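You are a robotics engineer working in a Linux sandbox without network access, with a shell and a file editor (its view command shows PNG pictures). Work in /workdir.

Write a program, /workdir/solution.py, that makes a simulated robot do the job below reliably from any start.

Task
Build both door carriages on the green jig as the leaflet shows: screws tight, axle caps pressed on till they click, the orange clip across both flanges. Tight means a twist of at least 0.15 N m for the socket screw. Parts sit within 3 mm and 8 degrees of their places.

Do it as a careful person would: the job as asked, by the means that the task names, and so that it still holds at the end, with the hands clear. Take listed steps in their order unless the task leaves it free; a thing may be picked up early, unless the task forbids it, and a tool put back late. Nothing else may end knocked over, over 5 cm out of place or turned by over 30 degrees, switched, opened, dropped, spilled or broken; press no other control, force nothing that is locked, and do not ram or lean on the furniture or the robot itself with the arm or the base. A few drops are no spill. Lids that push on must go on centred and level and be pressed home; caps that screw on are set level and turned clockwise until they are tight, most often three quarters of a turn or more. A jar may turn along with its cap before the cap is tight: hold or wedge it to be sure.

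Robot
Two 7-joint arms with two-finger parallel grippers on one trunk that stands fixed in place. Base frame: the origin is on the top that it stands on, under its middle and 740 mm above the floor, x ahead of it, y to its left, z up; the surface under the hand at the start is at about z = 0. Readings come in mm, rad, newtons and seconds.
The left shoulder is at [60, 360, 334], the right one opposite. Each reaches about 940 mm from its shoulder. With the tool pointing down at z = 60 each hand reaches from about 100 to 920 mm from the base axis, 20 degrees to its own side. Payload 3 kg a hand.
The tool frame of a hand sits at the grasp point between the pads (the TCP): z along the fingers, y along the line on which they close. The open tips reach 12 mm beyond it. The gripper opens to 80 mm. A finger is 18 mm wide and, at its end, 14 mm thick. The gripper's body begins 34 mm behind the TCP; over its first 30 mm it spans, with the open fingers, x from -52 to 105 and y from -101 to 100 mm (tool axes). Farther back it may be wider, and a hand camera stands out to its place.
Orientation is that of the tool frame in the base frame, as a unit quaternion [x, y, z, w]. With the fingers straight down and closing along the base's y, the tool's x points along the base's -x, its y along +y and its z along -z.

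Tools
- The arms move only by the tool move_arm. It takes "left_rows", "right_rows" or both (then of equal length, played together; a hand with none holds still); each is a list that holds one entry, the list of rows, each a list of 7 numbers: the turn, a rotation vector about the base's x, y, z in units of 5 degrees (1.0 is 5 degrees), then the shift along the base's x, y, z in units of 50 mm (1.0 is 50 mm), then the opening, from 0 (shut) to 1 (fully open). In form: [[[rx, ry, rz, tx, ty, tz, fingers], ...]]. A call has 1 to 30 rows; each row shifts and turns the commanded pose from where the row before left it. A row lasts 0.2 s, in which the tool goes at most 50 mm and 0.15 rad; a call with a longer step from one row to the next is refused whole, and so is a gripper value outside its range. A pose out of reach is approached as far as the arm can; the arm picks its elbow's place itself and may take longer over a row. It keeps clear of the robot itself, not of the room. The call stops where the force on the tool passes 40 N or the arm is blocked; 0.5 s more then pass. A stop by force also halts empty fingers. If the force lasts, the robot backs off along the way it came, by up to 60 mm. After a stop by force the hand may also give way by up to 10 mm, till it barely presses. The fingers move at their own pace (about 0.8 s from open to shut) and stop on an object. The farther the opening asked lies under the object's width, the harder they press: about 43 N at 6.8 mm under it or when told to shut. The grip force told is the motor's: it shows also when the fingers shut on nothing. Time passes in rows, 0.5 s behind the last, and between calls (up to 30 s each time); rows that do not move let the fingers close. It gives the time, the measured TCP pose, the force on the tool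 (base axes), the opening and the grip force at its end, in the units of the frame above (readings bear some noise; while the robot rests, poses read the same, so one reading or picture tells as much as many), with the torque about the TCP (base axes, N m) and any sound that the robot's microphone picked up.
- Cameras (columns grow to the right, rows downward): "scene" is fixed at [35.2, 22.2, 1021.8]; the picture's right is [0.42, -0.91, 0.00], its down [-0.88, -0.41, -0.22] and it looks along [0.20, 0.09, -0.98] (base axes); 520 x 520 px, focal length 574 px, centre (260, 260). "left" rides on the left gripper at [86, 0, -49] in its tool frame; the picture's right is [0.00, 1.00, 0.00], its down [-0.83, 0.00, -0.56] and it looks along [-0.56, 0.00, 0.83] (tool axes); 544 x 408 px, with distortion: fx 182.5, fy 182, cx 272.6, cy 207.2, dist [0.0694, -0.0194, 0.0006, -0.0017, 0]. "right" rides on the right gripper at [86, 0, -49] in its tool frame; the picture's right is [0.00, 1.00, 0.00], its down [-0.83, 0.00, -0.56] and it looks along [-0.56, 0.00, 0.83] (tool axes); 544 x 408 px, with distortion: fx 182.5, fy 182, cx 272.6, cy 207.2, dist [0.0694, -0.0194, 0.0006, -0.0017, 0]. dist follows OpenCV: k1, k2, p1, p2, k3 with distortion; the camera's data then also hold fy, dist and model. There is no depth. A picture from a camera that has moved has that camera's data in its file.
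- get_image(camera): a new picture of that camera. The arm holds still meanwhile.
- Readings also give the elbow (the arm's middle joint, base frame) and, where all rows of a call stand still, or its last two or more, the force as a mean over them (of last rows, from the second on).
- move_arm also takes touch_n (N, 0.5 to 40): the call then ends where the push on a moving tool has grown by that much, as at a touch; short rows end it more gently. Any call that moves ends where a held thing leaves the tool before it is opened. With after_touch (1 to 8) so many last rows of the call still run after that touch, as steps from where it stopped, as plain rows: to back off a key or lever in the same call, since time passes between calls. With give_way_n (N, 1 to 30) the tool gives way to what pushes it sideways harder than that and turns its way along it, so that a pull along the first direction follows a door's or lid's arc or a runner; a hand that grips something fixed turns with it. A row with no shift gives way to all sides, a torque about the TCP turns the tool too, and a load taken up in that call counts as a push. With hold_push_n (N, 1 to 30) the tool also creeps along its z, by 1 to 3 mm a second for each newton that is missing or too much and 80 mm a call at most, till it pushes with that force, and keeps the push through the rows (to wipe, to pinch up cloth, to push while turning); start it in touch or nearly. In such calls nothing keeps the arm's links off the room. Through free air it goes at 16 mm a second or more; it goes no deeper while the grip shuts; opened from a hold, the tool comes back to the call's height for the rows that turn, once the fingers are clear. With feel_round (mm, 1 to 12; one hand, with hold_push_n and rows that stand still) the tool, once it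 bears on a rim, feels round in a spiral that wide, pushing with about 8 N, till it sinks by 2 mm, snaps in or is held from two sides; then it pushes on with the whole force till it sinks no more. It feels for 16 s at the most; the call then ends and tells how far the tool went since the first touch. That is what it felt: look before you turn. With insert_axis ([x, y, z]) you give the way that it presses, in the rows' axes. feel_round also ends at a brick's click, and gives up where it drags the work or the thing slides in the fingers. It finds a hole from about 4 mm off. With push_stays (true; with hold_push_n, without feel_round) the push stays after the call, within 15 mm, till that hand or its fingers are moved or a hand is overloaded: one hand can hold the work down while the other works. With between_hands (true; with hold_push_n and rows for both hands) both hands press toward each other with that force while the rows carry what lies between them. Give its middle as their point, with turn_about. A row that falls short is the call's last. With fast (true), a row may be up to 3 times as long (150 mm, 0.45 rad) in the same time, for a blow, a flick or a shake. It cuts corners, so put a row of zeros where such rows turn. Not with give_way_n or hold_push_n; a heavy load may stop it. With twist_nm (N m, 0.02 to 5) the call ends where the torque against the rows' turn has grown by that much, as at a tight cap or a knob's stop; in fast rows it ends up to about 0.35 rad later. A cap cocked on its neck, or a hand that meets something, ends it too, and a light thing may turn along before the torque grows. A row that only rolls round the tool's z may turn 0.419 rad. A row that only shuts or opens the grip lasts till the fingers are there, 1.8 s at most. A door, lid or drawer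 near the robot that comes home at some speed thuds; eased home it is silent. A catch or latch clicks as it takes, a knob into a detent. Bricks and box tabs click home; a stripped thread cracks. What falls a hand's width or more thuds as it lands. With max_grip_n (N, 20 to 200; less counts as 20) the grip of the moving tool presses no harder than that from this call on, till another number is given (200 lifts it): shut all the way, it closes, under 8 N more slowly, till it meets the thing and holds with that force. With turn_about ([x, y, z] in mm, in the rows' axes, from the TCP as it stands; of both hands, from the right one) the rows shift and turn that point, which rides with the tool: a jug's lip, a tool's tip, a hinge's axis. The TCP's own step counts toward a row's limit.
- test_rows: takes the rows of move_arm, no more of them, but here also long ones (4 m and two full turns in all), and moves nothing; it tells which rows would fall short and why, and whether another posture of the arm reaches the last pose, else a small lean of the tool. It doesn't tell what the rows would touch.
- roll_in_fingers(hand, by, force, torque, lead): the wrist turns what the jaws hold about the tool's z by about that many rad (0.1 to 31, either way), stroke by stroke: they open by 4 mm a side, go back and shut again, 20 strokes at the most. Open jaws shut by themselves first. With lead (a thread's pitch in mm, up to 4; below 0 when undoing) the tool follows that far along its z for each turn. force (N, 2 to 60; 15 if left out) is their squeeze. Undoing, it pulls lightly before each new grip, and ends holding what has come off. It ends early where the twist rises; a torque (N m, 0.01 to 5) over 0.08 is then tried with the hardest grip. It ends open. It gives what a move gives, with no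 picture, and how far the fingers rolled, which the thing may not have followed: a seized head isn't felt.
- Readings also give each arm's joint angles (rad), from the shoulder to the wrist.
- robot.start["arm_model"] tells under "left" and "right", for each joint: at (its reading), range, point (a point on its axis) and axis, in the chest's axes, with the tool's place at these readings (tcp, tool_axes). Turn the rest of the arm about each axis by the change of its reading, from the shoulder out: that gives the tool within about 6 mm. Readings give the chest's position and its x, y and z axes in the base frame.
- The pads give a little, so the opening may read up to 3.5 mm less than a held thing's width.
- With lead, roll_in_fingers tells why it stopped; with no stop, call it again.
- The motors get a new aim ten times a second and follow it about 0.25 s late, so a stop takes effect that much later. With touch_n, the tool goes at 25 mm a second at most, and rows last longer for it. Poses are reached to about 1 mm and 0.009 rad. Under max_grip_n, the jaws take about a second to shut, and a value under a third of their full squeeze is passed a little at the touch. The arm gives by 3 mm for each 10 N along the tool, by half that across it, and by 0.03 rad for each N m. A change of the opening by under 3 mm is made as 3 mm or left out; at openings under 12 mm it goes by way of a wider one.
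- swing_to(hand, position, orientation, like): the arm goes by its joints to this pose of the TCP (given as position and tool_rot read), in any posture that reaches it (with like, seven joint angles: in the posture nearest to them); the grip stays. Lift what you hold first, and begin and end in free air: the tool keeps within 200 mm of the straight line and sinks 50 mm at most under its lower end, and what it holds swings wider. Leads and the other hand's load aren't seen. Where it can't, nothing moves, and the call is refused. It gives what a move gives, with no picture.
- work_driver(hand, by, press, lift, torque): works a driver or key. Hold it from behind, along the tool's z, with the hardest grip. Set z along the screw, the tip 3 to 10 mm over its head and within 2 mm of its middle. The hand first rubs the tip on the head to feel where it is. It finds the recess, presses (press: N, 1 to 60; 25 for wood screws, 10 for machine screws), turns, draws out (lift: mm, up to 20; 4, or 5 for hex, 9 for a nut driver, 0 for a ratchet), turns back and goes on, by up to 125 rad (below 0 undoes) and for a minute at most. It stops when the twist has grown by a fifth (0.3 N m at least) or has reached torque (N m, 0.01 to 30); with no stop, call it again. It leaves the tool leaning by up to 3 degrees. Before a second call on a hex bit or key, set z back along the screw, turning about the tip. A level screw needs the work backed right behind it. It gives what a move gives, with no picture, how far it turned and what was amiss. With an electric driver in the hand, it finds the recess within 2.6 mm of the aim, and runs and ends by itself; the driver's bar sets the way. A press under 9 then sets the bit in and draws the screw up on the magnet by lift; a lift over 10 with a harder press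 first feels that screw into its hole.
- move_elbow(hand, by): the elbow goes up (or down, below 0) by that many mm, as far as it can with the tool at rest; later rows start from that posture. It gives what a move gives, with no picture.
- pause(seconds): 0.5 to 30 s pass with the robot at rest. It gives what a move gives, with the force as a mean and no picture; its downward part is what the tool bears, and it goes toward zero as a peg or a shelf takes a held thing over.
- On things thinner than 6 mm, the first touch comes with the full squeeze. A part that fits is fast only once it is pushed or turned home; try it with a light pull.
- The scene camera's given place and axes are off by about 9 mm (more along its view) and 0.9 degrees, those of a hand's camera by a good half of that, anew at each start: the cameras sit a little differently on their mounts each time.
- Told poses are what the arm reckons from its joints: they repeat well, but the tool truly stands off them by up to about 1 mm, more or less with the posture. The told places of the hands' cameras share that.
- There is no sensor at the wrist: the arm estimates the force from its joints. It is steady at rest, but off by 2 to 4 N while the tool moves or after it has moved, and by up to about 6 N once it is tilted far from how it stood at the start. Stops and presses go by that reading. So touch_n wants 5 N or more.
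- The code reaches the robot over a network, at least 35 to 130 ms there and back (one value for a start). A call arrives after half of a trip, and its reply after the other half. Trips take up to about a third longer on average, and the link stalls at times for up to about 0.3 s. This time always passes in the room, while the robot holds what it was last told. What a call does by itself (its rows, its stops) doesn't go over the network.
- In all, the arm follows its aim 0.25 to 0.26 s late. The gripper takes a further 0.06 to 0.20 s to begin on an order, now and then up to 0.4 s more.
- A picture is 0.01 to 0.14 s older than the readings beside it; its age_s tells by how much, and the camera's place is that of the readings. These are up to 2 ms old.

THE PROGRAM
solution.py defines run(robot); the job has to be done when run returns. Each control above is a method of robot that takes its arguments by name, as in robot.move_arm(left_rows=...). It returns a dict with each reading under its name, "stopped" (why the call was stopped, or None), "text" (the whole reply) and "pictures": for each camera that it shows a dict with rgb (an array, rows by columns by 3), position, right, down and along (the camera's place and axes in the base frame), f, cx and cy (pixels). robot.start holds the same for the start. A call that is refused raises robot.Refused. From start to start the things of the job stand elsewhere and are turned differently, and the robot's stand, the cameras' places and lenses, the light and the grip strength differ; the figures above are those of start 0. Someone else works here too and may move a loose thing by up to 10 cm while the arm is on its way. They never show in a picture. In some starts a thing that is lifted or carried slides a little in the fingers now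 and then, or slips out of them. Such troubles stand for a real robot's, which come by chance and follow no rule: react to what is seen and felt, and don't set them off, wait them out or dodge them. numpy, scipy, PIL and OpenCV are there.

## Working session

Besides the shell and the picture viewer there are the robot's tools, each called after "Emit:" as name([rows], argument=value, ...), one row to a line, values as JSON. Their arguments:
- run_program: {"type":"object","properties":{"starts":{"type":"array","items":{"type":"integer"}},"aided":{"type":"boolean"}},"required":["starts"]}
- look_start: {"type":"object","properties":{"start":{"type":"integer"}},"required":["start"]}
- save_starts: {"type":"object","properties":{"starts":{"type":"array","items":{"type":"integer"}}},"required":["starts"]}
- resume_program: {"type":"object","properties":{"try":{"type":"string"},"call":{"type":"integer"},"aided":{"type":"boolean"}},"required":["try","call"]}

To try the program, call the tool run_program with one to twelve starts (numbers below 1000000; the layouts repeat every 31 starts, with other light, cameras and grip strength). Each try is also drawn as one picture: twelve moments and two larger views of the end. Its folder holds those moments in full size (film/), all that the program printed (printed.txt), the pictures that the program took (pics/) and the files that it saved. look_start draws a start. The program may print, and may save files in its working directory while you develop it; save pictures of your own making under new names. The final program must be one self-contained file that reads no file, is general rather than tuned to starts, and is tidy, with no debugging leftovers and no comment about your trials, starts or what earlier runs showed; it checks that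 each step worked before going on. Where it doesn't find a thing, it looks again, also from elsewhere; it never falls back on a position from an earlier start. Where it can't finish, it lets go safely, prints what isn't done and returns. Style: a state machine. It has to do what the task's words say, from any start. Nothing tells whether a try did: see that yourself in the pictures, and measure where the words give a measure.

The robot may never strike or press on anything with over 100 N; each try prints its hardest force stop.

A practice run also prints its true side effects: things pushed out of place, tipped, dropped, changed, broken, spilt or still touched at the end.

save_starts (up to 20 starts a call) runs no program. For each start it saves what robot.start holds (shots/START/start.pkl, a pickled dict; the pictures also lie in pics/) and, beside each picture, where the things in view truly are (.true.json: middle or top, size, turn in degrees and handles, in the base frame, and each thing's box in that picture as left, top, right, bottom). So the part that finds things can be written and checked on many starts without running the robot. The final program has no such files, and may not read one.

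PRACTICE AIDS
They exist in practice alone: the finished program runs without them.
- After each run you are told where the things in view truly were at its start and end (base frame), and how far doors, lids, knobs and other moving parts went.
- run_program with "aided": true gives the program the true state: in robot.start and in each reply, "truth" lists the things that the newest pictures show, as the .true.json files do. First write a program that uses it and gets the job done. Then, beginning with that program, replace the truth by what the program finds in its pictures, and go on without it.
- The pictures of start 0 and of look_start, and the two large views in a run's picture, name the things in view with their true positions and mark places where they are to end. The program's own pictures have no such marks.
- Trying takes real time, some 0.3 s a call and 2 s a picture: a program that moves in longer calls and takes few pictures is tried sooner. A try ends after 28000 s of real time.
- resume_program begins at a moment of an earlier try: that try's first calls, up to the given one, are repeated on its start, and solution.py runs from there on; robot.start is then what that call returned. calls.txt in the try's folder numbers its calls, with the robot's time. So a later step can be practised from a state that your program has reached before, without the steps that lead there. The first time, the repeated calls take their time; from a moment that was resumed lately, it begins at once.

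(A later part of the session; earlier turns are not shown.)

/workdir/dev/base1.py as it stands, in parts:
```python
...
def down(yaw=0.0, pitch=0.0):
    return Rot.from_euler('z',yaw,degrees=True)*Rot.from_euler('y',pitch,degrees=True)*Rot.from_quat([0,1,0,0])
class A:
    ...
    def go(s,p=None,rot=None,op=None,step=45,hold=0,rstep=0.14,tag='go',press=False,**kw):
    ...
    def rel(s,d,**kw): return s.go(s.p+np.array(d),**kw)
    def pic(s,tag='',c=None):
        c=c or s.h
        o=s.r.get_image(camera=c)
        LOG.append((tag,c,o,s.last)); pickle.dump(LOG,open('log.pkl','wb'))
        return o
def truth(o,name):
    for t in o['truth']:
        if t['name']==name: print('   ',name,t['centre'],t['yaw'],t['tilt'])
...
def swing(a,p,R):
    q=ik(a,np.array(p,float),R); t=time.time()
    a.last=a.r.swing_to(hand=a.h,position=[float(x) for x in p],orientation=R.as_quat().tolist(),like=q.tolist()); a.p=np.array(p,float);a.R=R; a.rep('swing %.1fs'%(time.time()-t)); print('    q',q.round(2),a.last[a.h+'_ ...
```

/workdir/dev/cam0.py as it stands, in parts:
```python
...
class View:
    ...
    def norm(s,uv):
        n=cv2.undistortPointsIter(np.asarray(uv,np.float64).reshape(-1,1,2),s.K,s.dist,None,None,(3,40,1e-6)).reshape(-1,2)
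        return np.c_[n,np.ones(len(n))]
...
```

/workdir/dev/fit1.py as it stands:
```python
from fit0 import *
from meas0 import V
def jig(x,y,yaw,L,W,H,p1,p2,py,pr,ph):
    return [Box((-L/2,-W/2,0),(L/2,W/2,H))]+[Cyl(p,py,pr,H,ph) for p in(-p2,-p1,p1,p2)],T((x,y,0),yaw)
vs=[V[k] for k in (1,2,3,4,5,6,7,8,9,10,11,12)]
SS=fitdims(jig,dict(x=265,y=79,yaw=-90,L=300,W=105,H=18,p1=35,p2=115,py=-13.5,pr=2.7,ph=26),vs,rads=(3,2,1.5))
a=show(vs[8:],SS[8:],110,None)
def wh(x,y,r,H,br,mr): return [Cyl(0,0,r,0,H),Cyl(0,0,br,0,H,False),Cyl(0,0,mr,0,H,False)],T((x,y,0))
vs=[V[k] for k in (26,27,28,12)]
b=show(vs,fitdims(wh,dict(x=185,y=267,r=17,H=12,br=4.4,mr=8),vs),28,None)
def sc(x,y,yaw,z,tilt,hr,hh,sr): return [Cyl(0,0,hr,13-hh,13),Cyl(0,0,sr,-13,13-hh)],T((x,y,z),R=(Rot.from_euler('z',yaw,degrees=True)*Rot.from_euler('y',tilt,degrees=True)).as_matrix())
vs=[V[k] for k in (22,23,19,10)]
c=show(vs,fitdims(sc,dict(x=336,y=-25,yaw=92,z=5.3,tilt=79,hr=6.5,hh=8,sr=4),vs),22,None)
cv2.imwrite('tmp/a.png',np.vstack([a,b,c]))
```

View /workdir/start0/pics/000_scene.png

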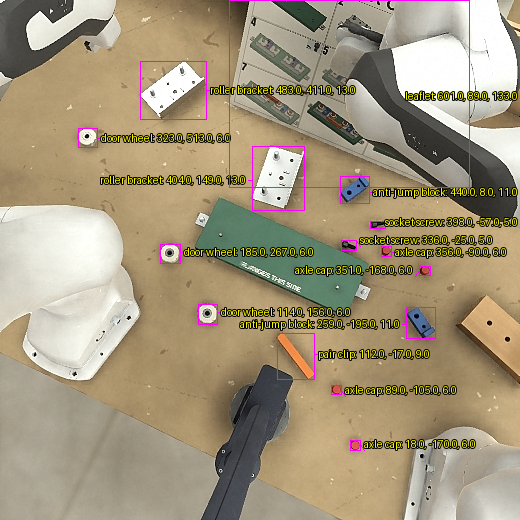

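```bash
cd /workdir; ls shots/0 shots/0/pics; python3 -c "
import json
t=json.load(open('shots/0/pics/000_scene.true.json'))
print(type(t))
for x in (t if isinstance(t,list) else t.get('things',t)): print(x)
"; cat runs/008_start0/printed.txt | cut -c1-260 | head -50; cat dev/mont.py
```

```text
shots/0:
pics
start.pkl

shots/0/pics:
000_left.json
000_left.png
000_left.true.json
000_right.json
000_right.png
000_right.true.json
000_scene.json
000_scene.png
000_scene.true.json
<class 'dict'>
{'name': 'roller bracket', 'centre': [404.0, 149.0, 13.0], 'size': [112.0, 67.0, 26.0], 'yaw': 7.0, 'tilt': 0, 'foot_top_z': [0.0, 26.0], 'box': [252, 146, 304, 210]}
{'name': 'anti-jump block', 'centre': [440.0, 8.0, 11.0], 'size': [22.0, 51.0, 22.0], 'yaw': -119.0, 'tilt': 0, 'foot_top_z': [0.0, 22.0], 'box': [340, 176, 369, 203]}
{'name': 'door wheel', 'centre': [114.0, 156.0, 6.0], 'size': [34.0, 34.0, 12.0], 'yaw': 113.0, 'tilt': 0, 'foot_top_z': [0.0, 12.0], 'box': [198, 304, 217, 324]}
{'name': 'roller bracket', 'centre': [483.0, 411.0, 13.0], 'size': [112.0, 67.0, 26.0], 'yaw': -24.0, 'tilt': 0, 'foot_top_z': [0.0, 26.0], 'box': [140, 61, 206, 119]}
{'name': 'anti-jump block', 'centre': [259.0, -195.0, 11.0], 'size': [22.0, 51.0, 22.0], 'yaw': 147.0, 'tilt': 0, 'foot_top_z': [0.0, 22.0], 'box': [406, 307, 435, 338]}
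{'name': 'door wheel', 'centre': [323.0, 513.0, 6.0], 'size': [34.0, 34.0, 12.0], 'yaw': -16.0, 'tilt': 0, 'foot_top_z': [0.0, 12.0], 'box': [78, 128, 97, 147]}
{'name': 'door wheel', 'centre': [185.0, 267.0, 6.0], 'size': [34.0, 34.0, 12.0], 'yaw': 18.0, 'tilt': 0, 'foot_top_z': [0.0, 12.0], 'box': [160, 244, 180, 263]}
{'name': 'pair clip', 'centre': [112.0, -17.0, 9.0], 'size': [90.0, 14.0, 18.0], 'yaw': 62.0, 'tilt': 0, 'foot_top_z': [0.0, 18.0], 'box': [277, 333, 314, 379]}
{'name': 'socket screw', 'centre': [398.0, -57.0, 5.0], 'size': [13.0, 13.0, 26.0], 'yaw': -107.0, 'tilt': 79, 'foot_top_z': [-5.0, 16.0], 'box': [370, 221, 385, 228]}
{'name': 'axle cap', 'centre': [18.0, -170.0, 6.0], 'size': [16.0, 16.0, 12.0], 'yaw': -62.0, 'tilt': 0, 'foot_top_z': [0.0, 12.0], 'box': [350, 440, 360, 450]}
{'name': 'axle cap', 'centre': [89.0, -105.0, 6.0], 'size': [16.0, 16.0, 12.0], 'yaw': 14.0, 'tilt': 0, 'foot_top_z': [0.0, 12.0], 'box': [331, 385, 341, 394]}
{'name': 'socket screw', 'centre': [336.0, -25.0, 5.0], 'size': [13.0, 13.0, 26.0], 'yaw': -139.0, 'tilt': 79, 'foot_top_z': [-5.0, 16.0], 'box': [341, 240, 356, 250]}
{'name': 'axle cap', 'centre': [351.0, -168.0, 6.0], 'size': [16.0, 16.0, 12.0], 'yaw': 144.0, 'tilt': 0, 'foot_top_z': [0.0, 12.0], 'box': [419, 266, 430, 275]}
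{'name': 'axle cap', 'centre': [356.0, -90.0, 6.0], 'size': [16.0, 16.0, 12.0], 'yaw': -47.0, 'tilt': 0, 'foot_top_z': [0.0, 12.0], 'box': [381, 246, 391, 256]}
{'name': 'leaflet', 'centre': [601.0, 89.0, 133.0], 'size': [420.0, 193.0, 265.0], 'yaw': -90.0, 'tilt': 0, 'foot_top_z': [0.0, 265.0], 'box': [229, 0, 469, 187]}
   1.3 go: aim [400. -50. 250.] at [399.2, -50.0, 249.9] dR [ 0.11 -0.11 -0.  ] F [0.3, -0.4, -1.1] T [0.32, 0.23, 0.0] op 80.1 0.2 []
   6.2 swing 3.7s: aim [407.  116.6 150. ] at [406.7, 116.8, 150.1] dR [-0.36  0.21 -0.08] F [0.1, -0.6, -0.5] T [0.15, 0.03, -0.01] op 80.1 0.0 []
    q [ 0.94  0.37 -0.    2.07 -0.    0.7  -2.31] [0.881, 0.375, 0.063, 2.068, -0.037, 0.705, -2.286]
   7.3 go: aim [407.  116.6  60. ] at [406.9, 116.7, 60.2] dR [-0.22 -0.24 -0.08] F [-0.7, -0.1, 0.1] T [0.13, -0.22, 0.16] op 24.6 0.0 []
    roller bracket [404.0, 149.0, 13.0] 7.0 0
    roller bracket [483.0, 411.0, 13.0] -24.0 0
   8.5 go: aim [407.  116.6  21. ] at [407.0, 116.6, 21.1] dR [-0.22 -0.24 -0.19] F [-0.6, -0.4, -1.3] T [-0.04, -0.14, 0.0] op 24.6 0.0 []
   9.6 grip: aim [407.  116.6  21. ] at [406.9, 116.5, 21.2] dR [-0.1  -0.24 -0.08] F [-0.7, 0.1, -1.6] T [-0.03, -0.21, 0.03] op 3.7 42.9 []
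  11.0 go: aim [407.  116.6  70. ] at [406.7, 116.6, 70.2] dR [-0.11 -0.01 -0.08] F [-1.3, 0.4, -3.5] T [0.1, -0.11, -0.11] op 3.7 42.5 []
    roller bracket [404.0, 149.0, 62.0] 6.0 0
    roller bracket [483.0, 411.0, 13.0] -24.0 0
  12.6 go: aim [234.3   4.2  70. ] at [345.0, 76.5, 69.9] dR [ 0.17 -0.17 61.87] F [0.9, -0.8, 0.6] T [0.25, 0.11, 0.01] op 0.0 33.3 ['stopped in row 5 (right hand): the held thing left the tool; the commanded pose is now the']
  14.0 go: aim [234.3   4.2  53. ] at [234.4, 4.1, 52.9] dR [-0.06 -0.22 -0.  ] F [-0.7, 0.9, -0.1] T [0.03, -0.2, 0.01] op 0.0 32.8 []
  16.4 TOUCH: aim [234.3   4.2  36. ] at [234.5, 5.0, 35.9] dR [0. 0. 0.] F [-0.3, -0.3, 0.5] T [0.01, -0.02, 0.13] op 0.0 33.4 []
  17.5 go: aim [234.3   4.2  36. ] at [234.5, 5.0, 36.0] dR [0. 0. 0.] F [-0.4, -0.4, 0.6] T [0.02, 0.0, 0.14] op 0.0 33.1 []
    roller bracket [388.0, 125.0, 13.0] -9.0 0
    roller bracket [483.0, 411.0, 13.0] -24.0 0
  18.5 go: aim [234.3   4.2  36. ] at [234.4, 5.0, 36.0] dR [0. 0. 0.] F [-0.4, -0.3, 0.4] T [0.02, -0.02, 0.15] op 20.0 0.0 []
  19.5 go: aim [234.3   4.2  96. ] at [234.0, 4.1, 95.8] dR [-0.06 -0.22  0.11] F [-0.8, 1.6, -0.7] T [-0.17, -0.17, -0.11] op 20.0 0.1 []
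    roller bracket [388.0, 125.0, 13.0] -9.0 0
    roller bracket [483.0, 411.0, 13.0] -24.0 0
  24.5 go: aim [439.3   7.4  60. ] at [408.5, 5.9, 65.2] dR [  0.25   0.05 -27.05] F [-1.2, -0.1, -1.4] T [0.04, -0.23, -0.05] op 40.0 0.0 ['right hand out of reach, approached as far as the arm can: row 20 (row 20: joint 7 at its ']
   SHORT [-0.531, 1.264, 1.316, 2.246, -1.478, 1.182, -3.646]
    anti-jump block [440.0, 8.0, 11.0] -119.0 0
    anti-jump block [259.0, -195.0, 11.0] 147.0 0
  25.7 go: aim [439.3   7.4  17. ] at [428.4, 6.7, 34.0] dR [-0.28 -0.76 -1.59] F [-1.7, -0.9, -0.1] T [0.12, -0.22, 0.06] op 40.0 0.0 ['right hand out of reach, approached as far as the arm can: row 3 (row 3: joint 7 at its en']
   SHORT [-0.478, 1.264, 1.227, 2.18, -1.513, 1.121, -3.641]
  26.8 grip: aim [428.4   6.7  34. ] at [428.5, 6.6, 34.0] dR [0. 0. 0.] F [-1.9, -0.9, -0.2] T [0.14, -0.23, 0.04] op 0.0 33.3 []
  27.6 go: aim [439.3   7.4  80. ] at [429.9, 7.1, 41.8] dR [0.16 0.05 0.  ] F [-0.9, -0.3, -1.3] T [0.0, -0.18, -0.06] op 0.0 33.3 ['right hand out of reach, approached as far as the arm can: row 1 (row 1: joint 7 at its en']
   SHORT [-0.518, 1.354, 1.29, 2.182, -1.562, 1.216, -3.644]
    anti-jump block [440.0, 8.0, 11.0] -119.0 0
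    anti-jump block [259.0, -195.0, 11.0] 147.0 0
  28.4 go: aim [273.    4.2  80. ] at [429.8, 7.1, 41.7] dR [  0.36  -0.72 -57.64] F [-0.9, -0.3, -1.6] T [0.02, -0.18, -0.06] op 0.0 33.5 ['right hand out of reach, approached as far as the arm can: row 1 (row 1: joint 7 at its en']
   SHORT [-0.517, 1.353, 1.29, 2.182, -1.562, 1.216, -3.644]
  30.0 go: aim [273.    4.2  49. ] at [272.6, 3.4, 48.5] dR [ 0.1  -0.06  0.  ] F [0.2, 0.1, 0.3] T [0.13, -0.03, 0.08] op 0.0 33.4 []
  32.0 TOUCH: aim [273.    4.2  36. ] at [273.2, 4.0, 35.8] dR [ 0.1  -0.06  0.  ] F [-0.8, 0.3, 1.5] T [0.05, -0.08, 0.15] op 0.0 33.6 []
  33.1 go: aim [273.    4.2  36. ] at [273.2, 3.9, 35.8] dR [ 0.1  -0.06  0.  ] F [-0.6, 0.4, 1.5] T [0.03, -0.06, 0.15] op 0.0 33.7 []
    anti-jump block [440.0, 8.0, 11.0] -119.0 0
    anti-jump block [259.0, -195.0, 11.0] 147.0 0
  34.3 go: aim [273.    4.2  36. ] at [273.4, 3.8, 35.2] dR [ 0.1  -0.06  0.  ] F [0.2, 0.5, 1.2] T [0.09, -0.02, 0.14] op 27.9 0.0 []
  35.3 go: aim [273.    4.2  86. ] at [272.9, 3.6, 86.0] dR [0.15 0.05 0.16] F [0.5, 0.1, -0.6] T [0.01, -0.03, -0.11] op 27.9 0.1 []
    anti-jump block [440.0, 8.0, 11.0] -119.0 0
    anti-jump block [259.0, -195.0, 11.0] 147.0 0
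import pickle,cv2,numpy as np,sys,glob
d=sorted(glob.glob('runs/*'))[-1] if len(sys.argv)<2 or sys.argv[1]=='-' else sys.argv[1]
L=pickle.load(open(d+'/log.pkl','rb'))
idx=eval(sys.argv[2]) if len(sys.argv)>2 else range(len(L))
ims=[]
for i in idx:
    l=L[i]; a=l[2]['pictures'][l[1]]['rgb'][::-1,::-1,::-1]
    a=cv2.resize(a[40:270,120:425],(400,300),interpolation=cv2.INTER_CUBIC).copy(); cv2.putText(a,f'{i} {l[0]}',(5,15),0,0.5,(0,255,255),1); ims.append(a)
while len(ims)%4: ims.append(0*ims[0])
cv2.imwrite('tmp/a.png',np.vstack([np.hstack(ims[i:i+4]) for i in range(0,len(ims),4)]))
```

```bash
cd /workdir; cat dev/base1.py > solution.py; cat >> solution.py <<'EOF'

J=np.array([265.0,79.25])
def onjig(b,x,y): return J+[1+y,-(b+x)]
def run(robot):
    a=A(robot,'right')
    a.go([400,-50,250])
    yaw=6.5; c=np.array([403.4,148.1]); ey=np.array([-np.sin(np.radians(yaw)),np.cos(np.radians(yaw))])
    g=c-31.7*ey
    swing(a,[*g,150],down(yaw+180))
    a.go([*g,60],op=25,hold=1)
    a.go([*g,21],step=20,hold=1)
    a.go(op=0,tag='grip')
    a.go([*g,70],step=15,hold=1);truth(a.pic('lift'),'roller bracket')
    t=onjig(75,0,-31.7)
    a.go([*t,70],down(90),hold=1,step=20,rstep=0.07)
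    a.go([*t,21+18+14],hold=1);truth(a.pic('above'),'roller bracket')
    a.go([*t,21+18-3],step=2,touch_n=8,tag='TOUCH')
    a.go(hold=2);truth(a.pic('in'),'roller bracket')
    a.go(op=20)
    a.rel([0,0,60]);truth(a.pic('done'),'roller bracket')
    # block
    g=np.array([439.3,7.4])
    a.go([*g,90],down(-119+180),op=40,hold=1)
    a.go([*g,60],down(-119+180+90),op=40,hold=1); truth(a.pic('pre'),'anti-jump block')
EOF
```

```text
(no output)
```

Emit:
run_program(starts=[0], aided=true)

```text
start 0: the program ran to its end; ended at 28 s after 19 calls; force stops 0; side effects: none; picture: runs/009_start0/film.png
truly, at the start (base frame, mm): roller bracket middle [404.0, 149.0, 13.0], turned 7.0 degrees; anti-jump block middle [440.0, 8.0, 11.0], turned -119.0 degrees; door wheel middle [114.0, 156.0, 6.0], turned 113.0 degrees; roller bracket middle [483.0, 411.0, 13.0], turned -24.0 degrees; anti-jump block middle [259.0, -195.0, 11.0], turned 147.0 degrees; door wheel middle [323.0, 513.0, 6.0], turned -16.0 degrees; door wheel middle [185.0, 267.0, 6.0], turned 18.0 degrees; pair clip middle [112.0, -17.0, 9.0], turned 62.0 degrees; socket screw middle [398.0, -57.0, 5.0], turned -107.0 degrees; axle cap middle [18.0, -170.0, 6.0], turned -62.0 degrees; axle cap middle [89.0, -105.0, 6.0], turned 14.0 degrees; socket screw middle [336.0, -25.0, 5.0], turned -139.0 degrees; axle cap middle [351.0, -168.0, 6.0], turned 144.0 degrees; axle cap middle [356.0, -90.0, 6.0], turned -47.0 degrees; leaflet middle [601.0, 89.0, 133.0], turned -90.0 degrees
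truly, at the end (base frame, mm): roller bracket middle [401.0, 125.0, 13.0], turned 10.0 degrees; anti-jump block middle [440.0, 8.0, 11.0], turned -119.0 degrees; door wheel middle [114.0, 156.0, 6.0], turned 113.0 degrees; roller bracket middle [483.0, 411.0, 13.0], turned -24.0 degrees; anti-jump block middle [259.0, -195.0, 11.0], turned 147.0 degrees; door wheel middle [323.0, 513.0, 6.0], turned -16.0 degrees; door wheel middle [185.0, 267.0, 6.0], turned 18.0 degrees; pair clip middle [112.0, -17.0, 9.0], turned 62.0 degrees; socket screw middle [398.0, -57.0, 5.0], turned -107.0 degrees; axle cap middle [18.0, -170.0, 6.0], turned -62.0 degrees; axle cap middle [89.0, -105.0, 6.0], turned 14.0 degrees; socket screw middle [336.0, -25.0, 5.0], turned -139.0 degrees; axle cap middle [351.0, -168.0, 6.0], turned 144.0 degrees; axle cap middle [356.0, -90.0, 6.0], turned -47.0 degrees; leaflet middle [601.0, 89.0, 133.0], turned -90.0 degrees; screw holder middle [290.0, -337.0, 16.0], turned -109.0 degrees
.23, 0.0] op 80.1 0.2 []
   6.2 swing 6.0s: aim [407.  116.6 150. ] at [406.7, 116.8, 150.1] dR [-0.36  0.21 -0.08] F [0.1, -0.6, -0.5] T [0.15, 0.03, -0.01] op 80.1 0.0 []
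    q [ 0.94  0.37 -0.    2.07 -0.    0.7  -2.31] [0.881, 0.375, 0.063, 2.068, -0.037, 0.705, -2.286]
   7.3 go: aim [407.  116.6  60. ] at [406.9, 116.7, 60.2] dR [-0.22 -0.24 -0.08] F [-0.7, -0.1, 0.1] T [0.13, -0.22, 0.16] op 24.6 0.0 []
   8.4 go: aim [407.  116.6  21. ] at [407.1, 116.8, 20.6] dR [-0.22 -0.24 -0.19] F [-0.5, 0.0, -1.4] T [-0.06, -0.11, 0.0] op 24.6 0.0 []
   9.6 grip: aim [407.  116.6  21. ] at [407.1, 116.7, 20.6] dR [-0.09 -0.35 -0.19] F [-1.1, -1.2, 0.8] T [-0.09, 0.19, 0.05] op 3.7 43.1 []
  11.1 go: aim [407.  116.6  70. ] at [406.8, 116.7, 69.7] dR [-0.22 -0.24 -0.08] F [-2.1, 0.1, -0.5] T [0.14, -0.16, -0.15] op 0.0 33.1 ['stopped in row 5 (right hand): the held thing left the tool; the commanded pose is now the']
    roller bracket [401.0, 125.0, 13.0] 10.0 0
    roller bracket [483.0, 411.0, 13.0] -24.0 0
  16.9 go: aim [234.3   4.2  70. ] at [234.2, 3.2, 69.7] dR [ 0.    0.32 -0.16] F [-0.7, 0.2, -0.4] T [-0.04, -0.12, -0.06] op 0.0 33.2 []
  17.8 go: aim [234.3   4.2  53. ] at [234.0, 3.4, 52.8] dR [0.   0.32 0.  ] F [-1.5, 0.6, -0.8] T [-0.1, -0.05, 0.06] op 0.0 33.5 []
    roller bracket [401.0, 125.0, 13.0] 10.0 0
    roller bracket [483.0, 411.0, 13.0] -24.0 0
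  20.2 TOUCH: aim [234.3   4.2  36. ] at [234.6, 3.6, 35.8] dR [0.   0.32 0.  ] F [-0.9, -0.1, 1.0] T [-0.09, -0.12, -0.04] op 0.0 33.3 []
  21.3 go: aim [234.3   4.2  36. ] at [234.5, 3.7, 35.9] dR [0.   0.32 0.  ] F [-0.8, -0.1, 1.1] T [-0.11, -0.09, -0.05] op 0.0 33.2 []
    roller bracket [401.0, 125.0, 13.0] 10.0 0
    roller bracket [483.0, 411.0, 13.0] -24.0 0
  22.3 go: aim [234.3   4.2  36. ] at [234.5, 3.7, 35.9] dR [0.   0.32 0.  ] F [-0.7, -0.1, 1.0] T [-0.12, -0.1, -0.04] op 20.0 0.1 []
  23.3 go: aim [234.3   4.2  96. ] at [234.1, 4.0, 95.4] dR [-0.24 -0.08  0.  ] F [0.4, 0.2, -0.8] T [-0.06, -0.04, -0.14] op 20.0 0.0 []
    roller bracket [401.0, 125.0, 13.0] 10.0 0
    roller bracket [483.0, 411.0, 13.0] -24.0 0
  25.1 go: aim [439.3   7.4  90. ] at [439.2, 7.4, 89.6] dR [ 0.1   0.06 -0.23] F [-0.6, -0.3, -2.0] T [0.02, -0.08, 0.02] op 40.0 0.0 []
  28.2 go: aim [439.3   7.4  60. ] at [439.1, 7.5, 59.4] dR [-0.03 -0.11 -0.07] F [-0.2, 0.3, 0.5] T [-0.01, -0.06, 0.01] op 40.0 0.1 []
    anti-jump block [440.0, 8.0, 11.0] -119.0 0
    anti-jump block [259.0, -195.0, 11.0] 147.0 0
```

```bash
cd /workdir; cat dev/base1.py > solution.py; cat >> solution.py <<'EOF'

def get(o,name,near):
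    L=[t for t in o['truth'] if t['name']==name]
    return min(L,key=lambda t:np.linalg.norm(np.array(t['centre'][:2])-near))
def run(robot):
    a=A(robot,'right')
    a.go([400,-50,250])
    c=np.array([403.4,148.1]); yaw=7
    swing(a,[407,116,150],down(yaw+180))
    for k in range(4):
        t=get(a.pic('x'),'roller bracket',c); c=np.array(t['centre'][:2]); yaw=t['yaw']; print(t)
        ey=np.array([-np.sin(np.radians(yaw)),np.cos(np.radians(yaw))])
        g=c-31.7*ey
        a.go([*g,60],down(yaw+180),op=25,hold=1,tag='-')
        a.go([*g,20],step=20,hold=1,tag='-')
        a.go(op=0,tag='grip')
        a.go([*g,70],step=15,hold=1,tag='lift')
        a.go([g[0]-60,g[1],70],step=15,hold=1,tag='carry')
        a.go([*g,70],step=15,hold=5,tag='carry'); print(get(a.pic('x'),'roller bracket',c))
        if a.last['right_opening']>2:
            a.go([*g,20],step=15,hold=1,tag='-')
        a.go(op=25,tag='-'); a.go([*g,70],tag='-')
EOF
```

```text
(no output)
```

Emit:
run_program(starts=[0,31], aided=true)

```text
start 0: the program ran to its end; ended at 54 s after 45 calls; force stops 0; side effects: none; picture: runs/010_start0/film.png
truly, at the start (base frame, mm): roller bracket middle [404.0, 149.0, 13.0], turned 7.0 degrees; anti-jump block middle [440.0, 8.0, 11.0], turned -119.0 degrees; door wheel middle [114.0, 156.0, 6.0], turned 113.0 degrees; roller bracket middle [483.0, 411.0, 13.0], turned -24.0 degrees; anti-jump block middle [259.0, -195.0, 11.0], turned 147.0 degrees; door wheel middle [323.0, 513.0, 6.0], turned -16.0 degrees; door wheel middle [185.0, 267.0, 6.0], turned 18.0 degrees; pair clip middle [112.0, -17.0, 9.0], turned 62.0 degrees; socket screw middle [398.0, -57.0, 5.0], turned -107.0 degrees; axle cap middle [18.0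, -170.0, 6.0], turned -62.0 degrees; axle cap middle [89.0, -105.0, 6.0], turned 14.0 degrees; socket screw middle [336.0, -25.0, 5.0], turned -139.0 degrees; axle cap middle [351.0, -168.0, 6.0], turned 144.0 degrees; axle cap middle [356.0, -90.0, 6.0], turned -47.0 degrees; leaflet middle [601.0, 89.0, 133.0], turned -90.0 degrees
truly, at the end (base frame, mm): roller bracket middle [392.0, 216.0, 13.0], turned 2.0 degrees; anti-jump block middle [440.0, 8.0, 11.0], turned -119.0 degrees; door wheel middle [171.0, 408.0, 6.0], turned -71.0 degrees; door wheel middle [114.0, 156.0, 6.0], turned 113.0 degrees; roller bracket middle [483.0, 411.0, 13.0], turned -24.0 degrees; door wheel middle [323.0, 513.0, 6.0], turned -16.0 degrees; door wheel middle [185.0, 267.0, 6.0], turned 18.0 degrees; pair clip middle [112.0, -17.0, 9.0], turned 62.0 degrees; socket screw middle [398.0, -57.0, 5.0], turned -107.0 degrees; axle cap middle [18.0, -170.0, 6.0], turned -62.0 degrees; axle cap middle [89.0, -105.0, 6.0], turned 14.0 degrees; socket screw middle [336.0, -25.0, 5.0], turned -139.0 degrees; axle cap middle [351.0, -168.0, 6.0], turned 144.0 degrees; axle cap middle [356.0, -90.0, 6.0], turned -47.0 degrees; leaflet middle [601.0, 89.0, 133.0], turned -90.0 degrees
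 182.3  70. ] at [392.8, 181.9, 69.5] dR [-0.11 -0.12 -0.17] F [-0.3, 0.6, -4.0] T [0.01, -0.07, -0.06] op 4.0 42.9 []
  35.4 carry: aim [333.1 182.3  70. ] at [332.6, 182.4, 69.8] dR [-0.11 -0.12 -0.17] F [0.5, 0.6, -3.5] T [-0.03, -0.06, -0.06] op 4.0 42.9 []
  37.7 carry: aim [393.1 182.3  70. ] at [393.3, 182.2, 70.3] dR [-0.11 -0.12 -0.17] F [-0.4, -0.5, -3.5] T [0.06, -0.04, 0.0] op 4.0 43.5 []
{'name': 'roller bracket', 'centre': [392.0, 215.0, 63.0], 'size': [112.0, 67.0, 26.0], 'yaw': 2.0, 'tilt': 0, 'foot_top_z': [50.0, 76.0]}
  39.3 -: aim [393.1 182.3  20. ] at [393.1, 182.4, 20.3] dR [ 0.   -0.11 -0.17] F [-0.4, -1.2, -1.5] T [0.16, -0.12, -0.17] op 4.0 43.3 []
  40.5 -: aim [393.1 182.3  20. ] at [393.1, 182.3, 20.3] dR [ 0.   -0.11 -0.17] F [-0.6, -1.2, 1.0] T [0.21, -0.13, -0.12] op 24.9 0.1 []
  41.4 -: aim [393.1 182.3  70. ] at [392.9, 182.5, 70.3] dR [ 0.   -0.11 -0.17] F [-0.6, 0.2, -1.0] T [0.1, -0.19, -0.03] op 24.9 0.0 []
{'name': 'roller bracket', 'centre': [392.0, 215.0, 13.0], 'size': [112.0, 67.0, 26.0], 'yaw': 2.0, 'tilt': 0, 'foot_top_z': [0.0, 26.0]}
  42.4 -: aim [393.1 183.3  60. ] at [393.1, 182.9, 60.3] dR [ 0.   -0.11 -0.17] F [-1.1, -1.1, -0.2] T [0.19, -0.12, 0.06] op 24.9 0.0 []
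  43.5 -: aim [393.1 183.3  20. ] at [393.1, 183.3, 19.5] dR [ 0.   -0.11 -0.17] F [-0.3, -0.5, 0.8] T [0.02, -0.18, -0.04] op 24.9 0.1 []
  44.7 grip: aim [393.1 183.3  20. ] at [393.0, 183.3, 19.6] dR [ 0.   -0.11 -0.17] F [0.1, -1.7, 4.1] T [0.13, -0.8, -0.04] op 4.0 42.8 []
  46.2 lift: aim [393.1 183.3  70. ] at [393.2, 182.9, 69.8] dR [-0.23 -0.12 -0.17] F [-0.6, 0.4, -4.4] T [-0.08, -0.14, -0.16] op 4.0 42.8 []
  47.8 carry: aim [333.1 183.3  70. ] at [333.5, 182.8, 70.3] dR [-0.23 -0.12 -0.17] F [-0.8, 0.1, -3.6] T [0.0, -0.06, 0.05] op 4.0 42.6 []
  50.1 carry: aim [393.1 183.3  70. ] at [393.3, 182.8, 69.6] dR [ 0.11  0.12 -0.05] F [-1.7, 1.1, -3.5] T [-0.26, -0.25, 0.04] op 4.0 42.6 []
{'name': 'roller bracket', 'centre': [392.0, 215.0, 63.0], 'size': [112.0, 67.0, 26.0], 'yaw': 2.0, 'tilt': 0, 'foot_top_z': [50.0, 76.0]}
  51.7 -: aim [393.1 183.3  20. ] at [393.0, 183.5, 19.9] dR [ 0.11  0.12 -0.05] F [-1.0, 0.4, -3.1] T [-0.03, -0.31, -0.04] op 4.0 43.4 []
  52.7 -: aim [393.1 183.3  20. ] at [393.1, 183.6, 20.1] dR [ 0.11  0.12 -0.05] F [-1.3, -0.1, -0.3] T [0.12, -0.34, -0.04] op 24.9 0.0 []
  53.6 -: aim [393.1 183.3  70. ] at [392.6, 182.6, 69.4] dR [ 0.11  0.12 -0.05] F [-0.9, 0.0, -1.0] T [0.12, -0.12, 0.04] op 24.9 0.0 []

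start 31: the program ran to its end; ended at 61 s after 46 calls; force stops 0; side effects: none; picture: runs/010_start31/film.png
truly, at the start (base frame, mm): roller bracket middle [404.0, 149.0, 13.0], turned 7.0 degrees; anti-jump block middle [440.0, 8.0, 11.0], turned -119.0 degrees; door wheel middle [171.0, 408.0, 6.0], turned -71.0 degrees; door wheel middle [114.0, 156.0, 6.0], turned 113.0 degrees; roller bracket middle [483.0, 411.0, 13.0], turned -24.0 degrees; anti-jump block middle [259.0, -195.0, 11.0], turned 147.0 degrees; door wheel middle [323.0, 513.0, 6.0], turned -16.0 degrees; door wheel middle [185.0, 267.0, 6.0], turned 18.0 degrees; pair clip middle [112.0, -17.0, 9.0], turned 62.0 degrees; socket screw middle [398.0, -57.0, 5.0], turned -107.0 degrees; axle cap middle [18.0, -170.0, 6.0], turned -62.0 degrees; axle cap middle [89.0, -105.0, 6.0], turned 14.0 degrees; socket screw middle [336.0, -25.0, 5.0], turned -139.0 degrees; axle cap middle [351.0, -168.0, 6.0], turned 144.0 degrees; axle cap middle [356.0, -90.0, 6.0], turned -47.0 degrees; leaflet middle [601.0, 89.0, 133.0], turned -90.0 degrees
truly, at the end (base frame, mm): roller bracket middle [404.0, 149.0, 13.0], turned 7.0 degrees; anti-jump block middle [440.0, 8.0, 11.0], turned -119.0 degrees; door wheel middle [171.0, 408.0, 6.0], turned -71.0 degrees; door wheel middle [114.0, 156.0, 6.0], turned 113.0 degrees; roller bracket middle [483.0, 411.0, 13.0], turned -24.0 degrees; anti-jump block middle [259.0, -195.0, 11.0], turned 147.0 degrees; door wheel middle [323.0, 513.0, 6.0], turned -16.0 degrees; door wheel middle [185.0, 267.0, 6.0], turned 18.0 degrees; pair clip middle [112.0, -17.0, 9.0], turned 62.0 degrees; socket screw middle [398.0, -57.0,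 5.0], turned -107.0 degrees; axle cap middle [18.0, -170.0, 6.0], turned -62.0 degrees; axle cap middle [89.0, -105.0, 6.0], turned 14.0 degrees; socket screw middle [336.0, -25.0, 5.0], turned -139.0 degrees; axle cap middle [351.0, -168.0, 6.0], turned 144.0 degrees; axle cap middle [356.0, -90.0, 6.0], turned -47.0 degrees; leaflet middle [601.0, 89.0, 133.0], turned -90.0 degrees
: aim [407.9 117.5  70. ] at [407.5, 117.3, 69.8] dR [-0.23 -0.01 -0.12] F [0.6, 0.4, -3.6] T [-0.09, -0.04, -0.01] op 4.0 39.3 []
  40.4 carry: aim [347.9 117.5  70. ] at [348.1, 117.5, 70.2] dR [-0.23 -0.01 -0.12] F [-0.1, -0.3, -3.4] T [-0.05, -0.11, 0.04] op 4.0 39.1 []
  42.8 carry: aim [407.9 117.5  70. ] at [407.8, 117.6, 70.0] dR [-0.22 -0.13 -0.12] F [0.1, 0.5, -2.7] T [-0.11, -0.06, 0.08] op 4.0 38.8 []
{'name': 'roller bracket', 'centre': [404.0, 149.0, 63.0], 'size': [112.0, 67.0, 26.0], 'yaw': 7.0, 'tilt': 0, 'foot_top_z': [50.0, 76.0]}
  44.6 -: aim [407.9 117.5  20. ] at [407.4, 117.0, 20.2] dR [-0.22 -0.13 -0.12] F [0.7, 0.2, -4.7] T [-0.09, -0.01, 0.06] op 4.0 38.3 []
  46.0 -: aim [407.9 117.5  20. ] at [407.5, 117.3, 20.3] dR [-0.22 -0.13 -0.12] F [0.4, 0.0, -2.0] T [-0.01, -0.01, 0.08] op 24.8 0.0 []
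  47.0 -: aim [407.9 117.5  70. ] at [408.2, 117.2, 70.1] dR [-0.22 -0.13 -0.12] F [0.6, 1.5, -0.2] T [-0.09, 0.05, -0.09] op 24.8 0.1 []
{'name': 'roller bracket', 'centre': [404.0, 149.0, 13.0], 'size': [112.0, 67.0, 26.0], 'yaw': 7.0, 'tilt': 0, 'foot_top_z': [0.0, 26.0]}
  48.2 -: aim [407.9 117.5  60. ] at [407.8, 117.0, 59.7] dR [-0.22 -0.13 -0.12] F [0.9, 1.0, -0.3] T [-0.08, -0.06, 0.09] op 24.8 0.0 []
  49.4 -: aim [407.9 117.5  20. ] at [407.8, 117.4, 19.7] dR [-0.23 -0.01 -0.12] F [0.4, -0.5, -0.8] T [0.05, -0.23, -0.04] op 24.8 0.1 []
  50.6 grip: aim [407.9 117.5  20. ] at [407.8, 117.4, 19.7] dR [-0.11 -0.12 -0.  ] F [0.6, -0.1, -0.4] T [0.02, -0.09, -0.06] op 4.0 39.3 []
  52.3 lift: aim [407.9 117.5  70. ] at [408.0, 116.9, 69.7] dR [-0.23 -0.01 -0.12] F [0.2, 0.4, -2.8] T [-0.13, -0.03, 0.05] op 4.0 38.3 []
  53.9 carry: aim [347.9 117.5  70. ] at [348.0, 117.2, 70.2] dR [-0.23 -0.01 -0.  ] F [2.1, 1.3, -3.1] T [-0.18, 0.17, 0.05] op 4.0 39.2 []
  56.3 carry: aim [407.9 117.5  70. ] at [407.6, 117.4, 70.0] dR [-0.23 -0.01 -0.  ] F [1.1, 0.0, -3.0] T [-0.03, 0.2, -0.01] op 4.0 39.4 []
{'name': 'roller bracket', 'centre': [404.0, 149.0, 63.0], 'size': [112.0, 67.0, 26.0], 'yaw': 7.0, 'tilt': 0, 'foot_top_z': [50.0, 76.0]}
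  58.1 -: aim [407.9 117.5  20. ] at [408.2, 117.3, 19.9] dR [-0.23 -0.01 -0.  ] F [0.2, 0.9, -1.9] T [-0.09, -0.05, 0.12] op 4.0 39.4 []
  59.3 -: aim [407.9 117.5  20. ] at [408.1, 117.2, 19.9] dR [-0.23 -0.01 -0.  ] F [0.1, 0.2, 1.0] T [0.07, -0.09, 0.11] op 24.8 0.1 []
  60.5 -: aim [407.9 117.5  70. ] at [408.1, 117.4, 69.8] dR [-0.22 -0.13 -0.12] F [1.2, -0.1, -1.0] T [0.07, 0.06, 0.03] op 24.8 0.0 []
```

```bash
cd /workdir; for d in runs/01[01]*; do echo $d; ls -l --time-style=full-iso $d | head -8; grep -v ' -: ' $d/printed.txt | sed -e 's/dR.*op/op/' -e "s/'size.*26.0\], 'yaw/yaw/" | cut -c1-170; done
```

```text
runs/010_start0
total 6408
-rw-r--r-- 1 agent agent     848 1970-01-01 00:00:00.000000000 +0000 calls.txt
drwxr-xr-x 2 agent agent    4096 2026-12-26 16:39:24.754007233 +0000 film
-rw-r--r-- 1 agent agent 1145098 1970-01-01 00:00:00.000000000 +0000 film.png
-rw-r--r-- 1 agent agent 5383211 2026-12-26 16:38:56.258708178 +0000 log.pkl
drwxr-xr-x 2 agent agent    4096 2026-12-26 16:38:56.247964303 +0000 pics
-rw-r--r-- 1 agent agent    6396 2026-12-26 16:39:04.162015098 +0000 printed.txt
-rw-r--r-- 1 agent agent    4607 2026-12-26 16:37:13.777820531 +0000 solution.py
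   1.3 go: aim [400. -50. 250.] at [399.2, -50.0, 249.9] op 80.1 0.2 []
   6.2 swing 6.1s: aim [407. 116. 150.] at [406.7, 115.7, 150.1] op 80.1 0.0 []
    q [ 0.94  0.37 -0.    2.07 -0.    0.7  -2.32] [0.894, 0.372, 0.049, 2.072, -0.026, 0.702, -2.304]
{'name': 'roller bracket', 'centre': [404.0, 149.0, 13.0], yaw': 7.0, 'tilt': 0, 'foot_top_z': [0.0, 26.0]}
   9.8 grip: aim [407.9 117.5  20. ] at [407.8, 117.2, 19.7] op 0.0 33.2 []
  11.4 lift: aim [407.9 117.5  70. ] at [407.9, 117.5, 70.1] op 0.0 33.2 []
  12.9 carry: aim [347.9 117.5  70. ] at [347.3, 117.6, 69.7] op 0.0 33.4 []
  15.3 carry: aim [407.9 117.5  70. ] at [407.8, 117.6, 69.6] op 0.0 33.6 []
{'name': 'roller bracket', 'centre': [392.0, 214.0, 13.0], yaw': 2.0, 'tilt': 0, 'foot_top_z': [0.0, 26.0]}
{'name': 'roller bracket', 'centre': [392.0, 214.0, 13.0], yaw': 2.0, 'tilt': 0, 'foot_top_z': [0.0, 26.0]}
  20.3 grip: aim [393.1 182.3  20. ] at [393.0, 182.8, 19.9] op 4.0 43.4 []
  21.8 lift: aim [393.1 182.3  70. ] at [393.0, 181.9, 70.1] op 4.0 43.1 []
  23.4 carry: aim [333.1 182.3  70. ] at [333.2, 182.6, 70.0] op 4.0 43.1 []
  25.7 carry: aim [393.1 182.3  70. ] at [393.1, 182.6, 69.4] op 4.0 42.9 []
{'name': 'roller bracket', 'centre': [392.0, 215.0, 63.0], yaw': 2.0, 'tilt': 0, 'foot_top_z': [49.0, 76.0]}
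{'name': 'roller bracket', 'centre': [392.0, 214.0, 13.0], yaw': 2.0, 'tilt': 0, 'foot_top_z': [0.0, 26.0]}
  32.3 grip: aim [393.1 182.3  20. ] at [393.1, 182.4, 20.1] op 4.0 42.4 []
  33.8 lift: aim [393.1 182.3  70. ] at [392.8, 181.9, 69.5] op 4.0 42.9 []
  35.4 carry: aim [333.1 182.3  70. ] at [332.6, 182.4, 69.8] op 4.0 42.9 []
  37.7 carry: aim [393.1 182.3  70. ] at [393.3, 182.2, 70.3] op 4.0 43.5 []
{'name': 'roller bracket', 'centre': [392.0, 215.0, 63.0], yaw': 2.0, 'tilt': 0, 'foot_top_z': [50.0, 76.0]}
{'name': 'roller bracket', 'centre': [392.0, 215.0, 13.0], yaw': 2.0, 'tilt': 0, 'foot_top_z': [0.0, 26.0]}
  44.7 grip: aim [393.1 183.3  20. ] at [393.0, 183.3, 19.6] op 4.0 42.8 []
  46.2 lift: aim [393.1 183.3  70. ] at [393.2, 182.9, 69.8] op 4.0 42.8 []
  47.8 carry: aim [333.1 183.3  70. ] at [333.5, 182.8, 70.3] op 4.0 42.6 []
  50.1 carry: aim [393.1 183.3  70. ] at [393.3, 182.8, 69.6] op 4.0 42.6 []
{'name': 'roller bracket', 'centre': [392.0, 215.0, 63.0], yaw': 2.0, 'tilt': 0, 'foot_top_z': [50.0, 76.0]}
runs/010_start31
total 6488
-rw-r--r-- 1 agent agent     868 1970-01-01 00:00:00.000000000 +0000 calls.txt
drwxr-xr-x 2 agent agent    4096 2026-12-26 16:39:32.338006909 +0000 film
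-rw-r--r-- 1 agent agent 1226121 1970-01-01 00:00:00.000000000 +0000 film.png
-rw-r--r-- 1 agent agent 5383136 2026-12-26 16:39:06.183567037 +0000 log.pkl
drwxr-xr-x 2 agent agent    4096 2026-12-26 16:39:06.173288944 +0000 pics
-rw-r--r-- 1 agent agent    6498 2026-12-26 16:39:15.070138935 +0000 printed.txt
-rw-r--r-- 1 agent agent    4607 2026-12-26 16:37:13.691383776 +0000 solution.py
   1.4 go: aim [400. -50. 250.] at [399.7, -50.6, 249.8] op 79.9 0.0 []
   6.3 swing 5.0s: aim [407. 116. 150.] at [406.8, 116.5, 149.7] op 79.9 0.1 []
    q [ 0.94  0.37 -0.    2.07 -0.    0.7  -2.32] [0.888, 0.374, 0.054, 2.07, -0.03, 0.702, -2.3]
{'name': 'roller bracket', 'centre': [404.0, 149.0, 13.0], yaw': 7.0, 'tilt': 0, 'foot_top_z': [0.0, 26.0]}
  10.2 grip: aim [407.9 117.5  20. ] at [407.9, 117.1, 19.9] op 4.0 39.3 []
  11.8 lift: aim [407.9 117.5  70. ] at [407.4, 117.1, 69.8] op 4.0 39.1 []
  13.4 carry: aim [347.9 117.5  70. ] at [348.1, 117.7, 69.8] op 4.0 39.5 []
  15.9 carry: aim [407.9 117.5  70. ] at [407.6, 117.0, 69.9] op 4.0 39.0 []
{'name': 'roller bracket', 'centre': [404.0, 148.0, 63.0], yaw': 7.0, 'tilt': 0, 'foot_top_z': [50.0, 76.0]}
{'name': 'roller bracket', 'centre': [404.0, 149.0, 13.0], yaw': 7.0, 'tilt': 0, 'foot_top_z': [0.0, 26.0]}
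  23.6 grip: aim [407.9 117.5  20. ] at [407.6, 117.7, 19.9] op 4.0 38.9 []
  25.2 lift: aim [407.9 117.5  70. ] at [408.0, 116.6, 69.8] op 4.0 39.3 []
  26.9 carry: aim [347.9 117.5  70. ] at [348.0, 117.2, 69.5] op 4.0 39.4 []
  29.3 carry: aim [407.9 117.5  70. ] at [407.5, 117.6, 70.0] op 4.0 38.7 []
{'name': 'roller bracket', 'centre': [404.0, 149.0, 63.0], yaw': 7.0, 'tilt': 0, 'foot_top_z': [50.0, 76.0]}
{'name': 'roller bracket', 'centre': [404.0, 149.0, 13.0], yaw': 7.0, 'tilt': 0, 'foot_top_z': [0.0, 26.0]}
  37.0 grip: aim [407.9 117.5  20. ] at [407.8, 117.3, 20.0] op 4.0 39.5 []
  38.6 lift: aim [407.9 117.5  70. ] at [407.5, 117.3, 69.8] op 4.0 39.3 []
  40.4 carry: aim [347.9 117.5  70. ] at [348.1, 117.5, 70.2] op 4.0 39.1 []
  42.8 carry: aim [407.9 117.5  70. ] at [407.8, 117.6, 70.0] op 4.0 38.8 []
{'name': 'roller bracket', 'centre': [404.0, 149.0, 63.0], yaw': 7.0, 'tilt': 0, 'foot_top_z': [50.0, 76.0]}
{'name': 'roller bracket', 'centre': [404.0, 149.0, 13.0], yaw': 7.0, 'tilt': 0, 'foot_top_z': [0.0, 26.0]}
  50.6 grip: aim [407.9 117.5  20. ] at [407.8, 117.4, 19.7] op 4.0 39.3 []
  52.3 lift: aim [407.9 117.5  70. ] at [408.0, 116.9, 69.7] op 4.0 38.3 []
  53.9 carry: aim [347.9 117.5  70. ] at [348.0, 117.2, 70.2] op 4.0 39.2 []
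  56.3 carry: aim [407.9 117.5  70. ] at [407.6, 117.4, 70.0] op 4.0 39.4 []
{'name': 'roller bracket', 'centre': [404.0, 149.0, 63.0], yaw': 7.0, 'tilt': 0, 'foot_top_z': [50.0, 76.0]}
```

```bash
cd /workdir; (cd dev && cd .. && python3 dev/fit1.py 2>&1 | tail -3); cat >> dev/base1.py <<'EOF'

J=np.array([265.0,79.25])
def onjig(b,x,y): return J+[1+y,-(b+x)]
def get(o,name,near):
    L=[t for t in o['truth'] if t['name']==name]
    t=min(L,key=lambda t:np.linalg.norm(np.array(t['centre'][:2])-near)); print('    TRUE',name,t['centre'],t['yaw'],t['tilt'],t['foot_top_z']); return t
def u(a): return np.array([np.cos(np.radians(a)),np.sin(np.radians(a))])
EOF
cat dev/base1.py > solution.py; cat >> solution.py <<'EOF'

def run(robot):
    a=A(robot,'right')
    a.go([400,-50,250])
    yaw=6.5; c=np.array([403.4,148.1])
    g=c-31.7*u(yaw+90)
    swing(a,[*g,150],down(yaw+180))
    a.go([*g,60],op=25,hold=1)
    a.go([*g,20],step=20,hold=1)
    a.go(op=0,tag='grip')
    a.go([*g,70],step=15,hold=1)
    t=onjig(75,0,-31.7)
    a.go([*t,70],down(90),hold=1,step=30,rstep=0.1)
    a.go([*t,20+18+14],hold=1);get(a.pic('above'),'roller bracket',t)
    a.go([*t,20+18-3],step=2,touch_n=8,tag='TOUCH')
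    a.go(hold=2);get(a.pic('in'),'roller bracket',t)
    a.go(op=20)
    a.rel([0,0,60]);get(a.pic('done'),'roller bracket',t)
    # block
    g=np.array([439.3,7.4])
    a.go([*g,70],down(-119+90),op=40,hold=1); get(a.pic('pre'),'anti-jump block',g)
    a.go([*g,16],step=20,hold=1)
    a.go(op=0,tag='grip'); a.pic('grip')
    a.go([*g,80],step=20,hold=1)
    t=onjig(75,0,7)
    a.go([*t,80],down(0),hold=1)
    a.go([*t,16+22+10],hold=1);get(a.pic('above'),'anti-jump block',t)
    a.go([*t,16+22-3],step=2,touch_n=8,tag='TOUCH')
    a.go(hold=2);get(a.pic('in'),'anti-jump block',t)
    a.go(op=28)
    a.rel([0,0,50]);get(a.pic('done'),'anti-jump block',t)
EOF
```

```text
{'x': 265.03, 'y': 79.19, 'yaw': -90.08, 'L': 298.55, 'W': 104.13, 'H': 17.5, 'p1': 34.97, 'p2': 114.83, 'py': -13.49, 'pr': 2.69, 'ph': 26.46} 0.25
{'x': 184.17, 'y': 266.38, 'r': 17.05, 'H': 10.22, 'br': 4.15, 'mr': 8.46} 0.24
{'x': 338.9, 'y': -22.29, 'yaw': 96.78, 'z': -4.21, 'tilt': 79.04, 'hr': 6.7, 'hh': 8.24, 'sr': 3.87} 0.22
```

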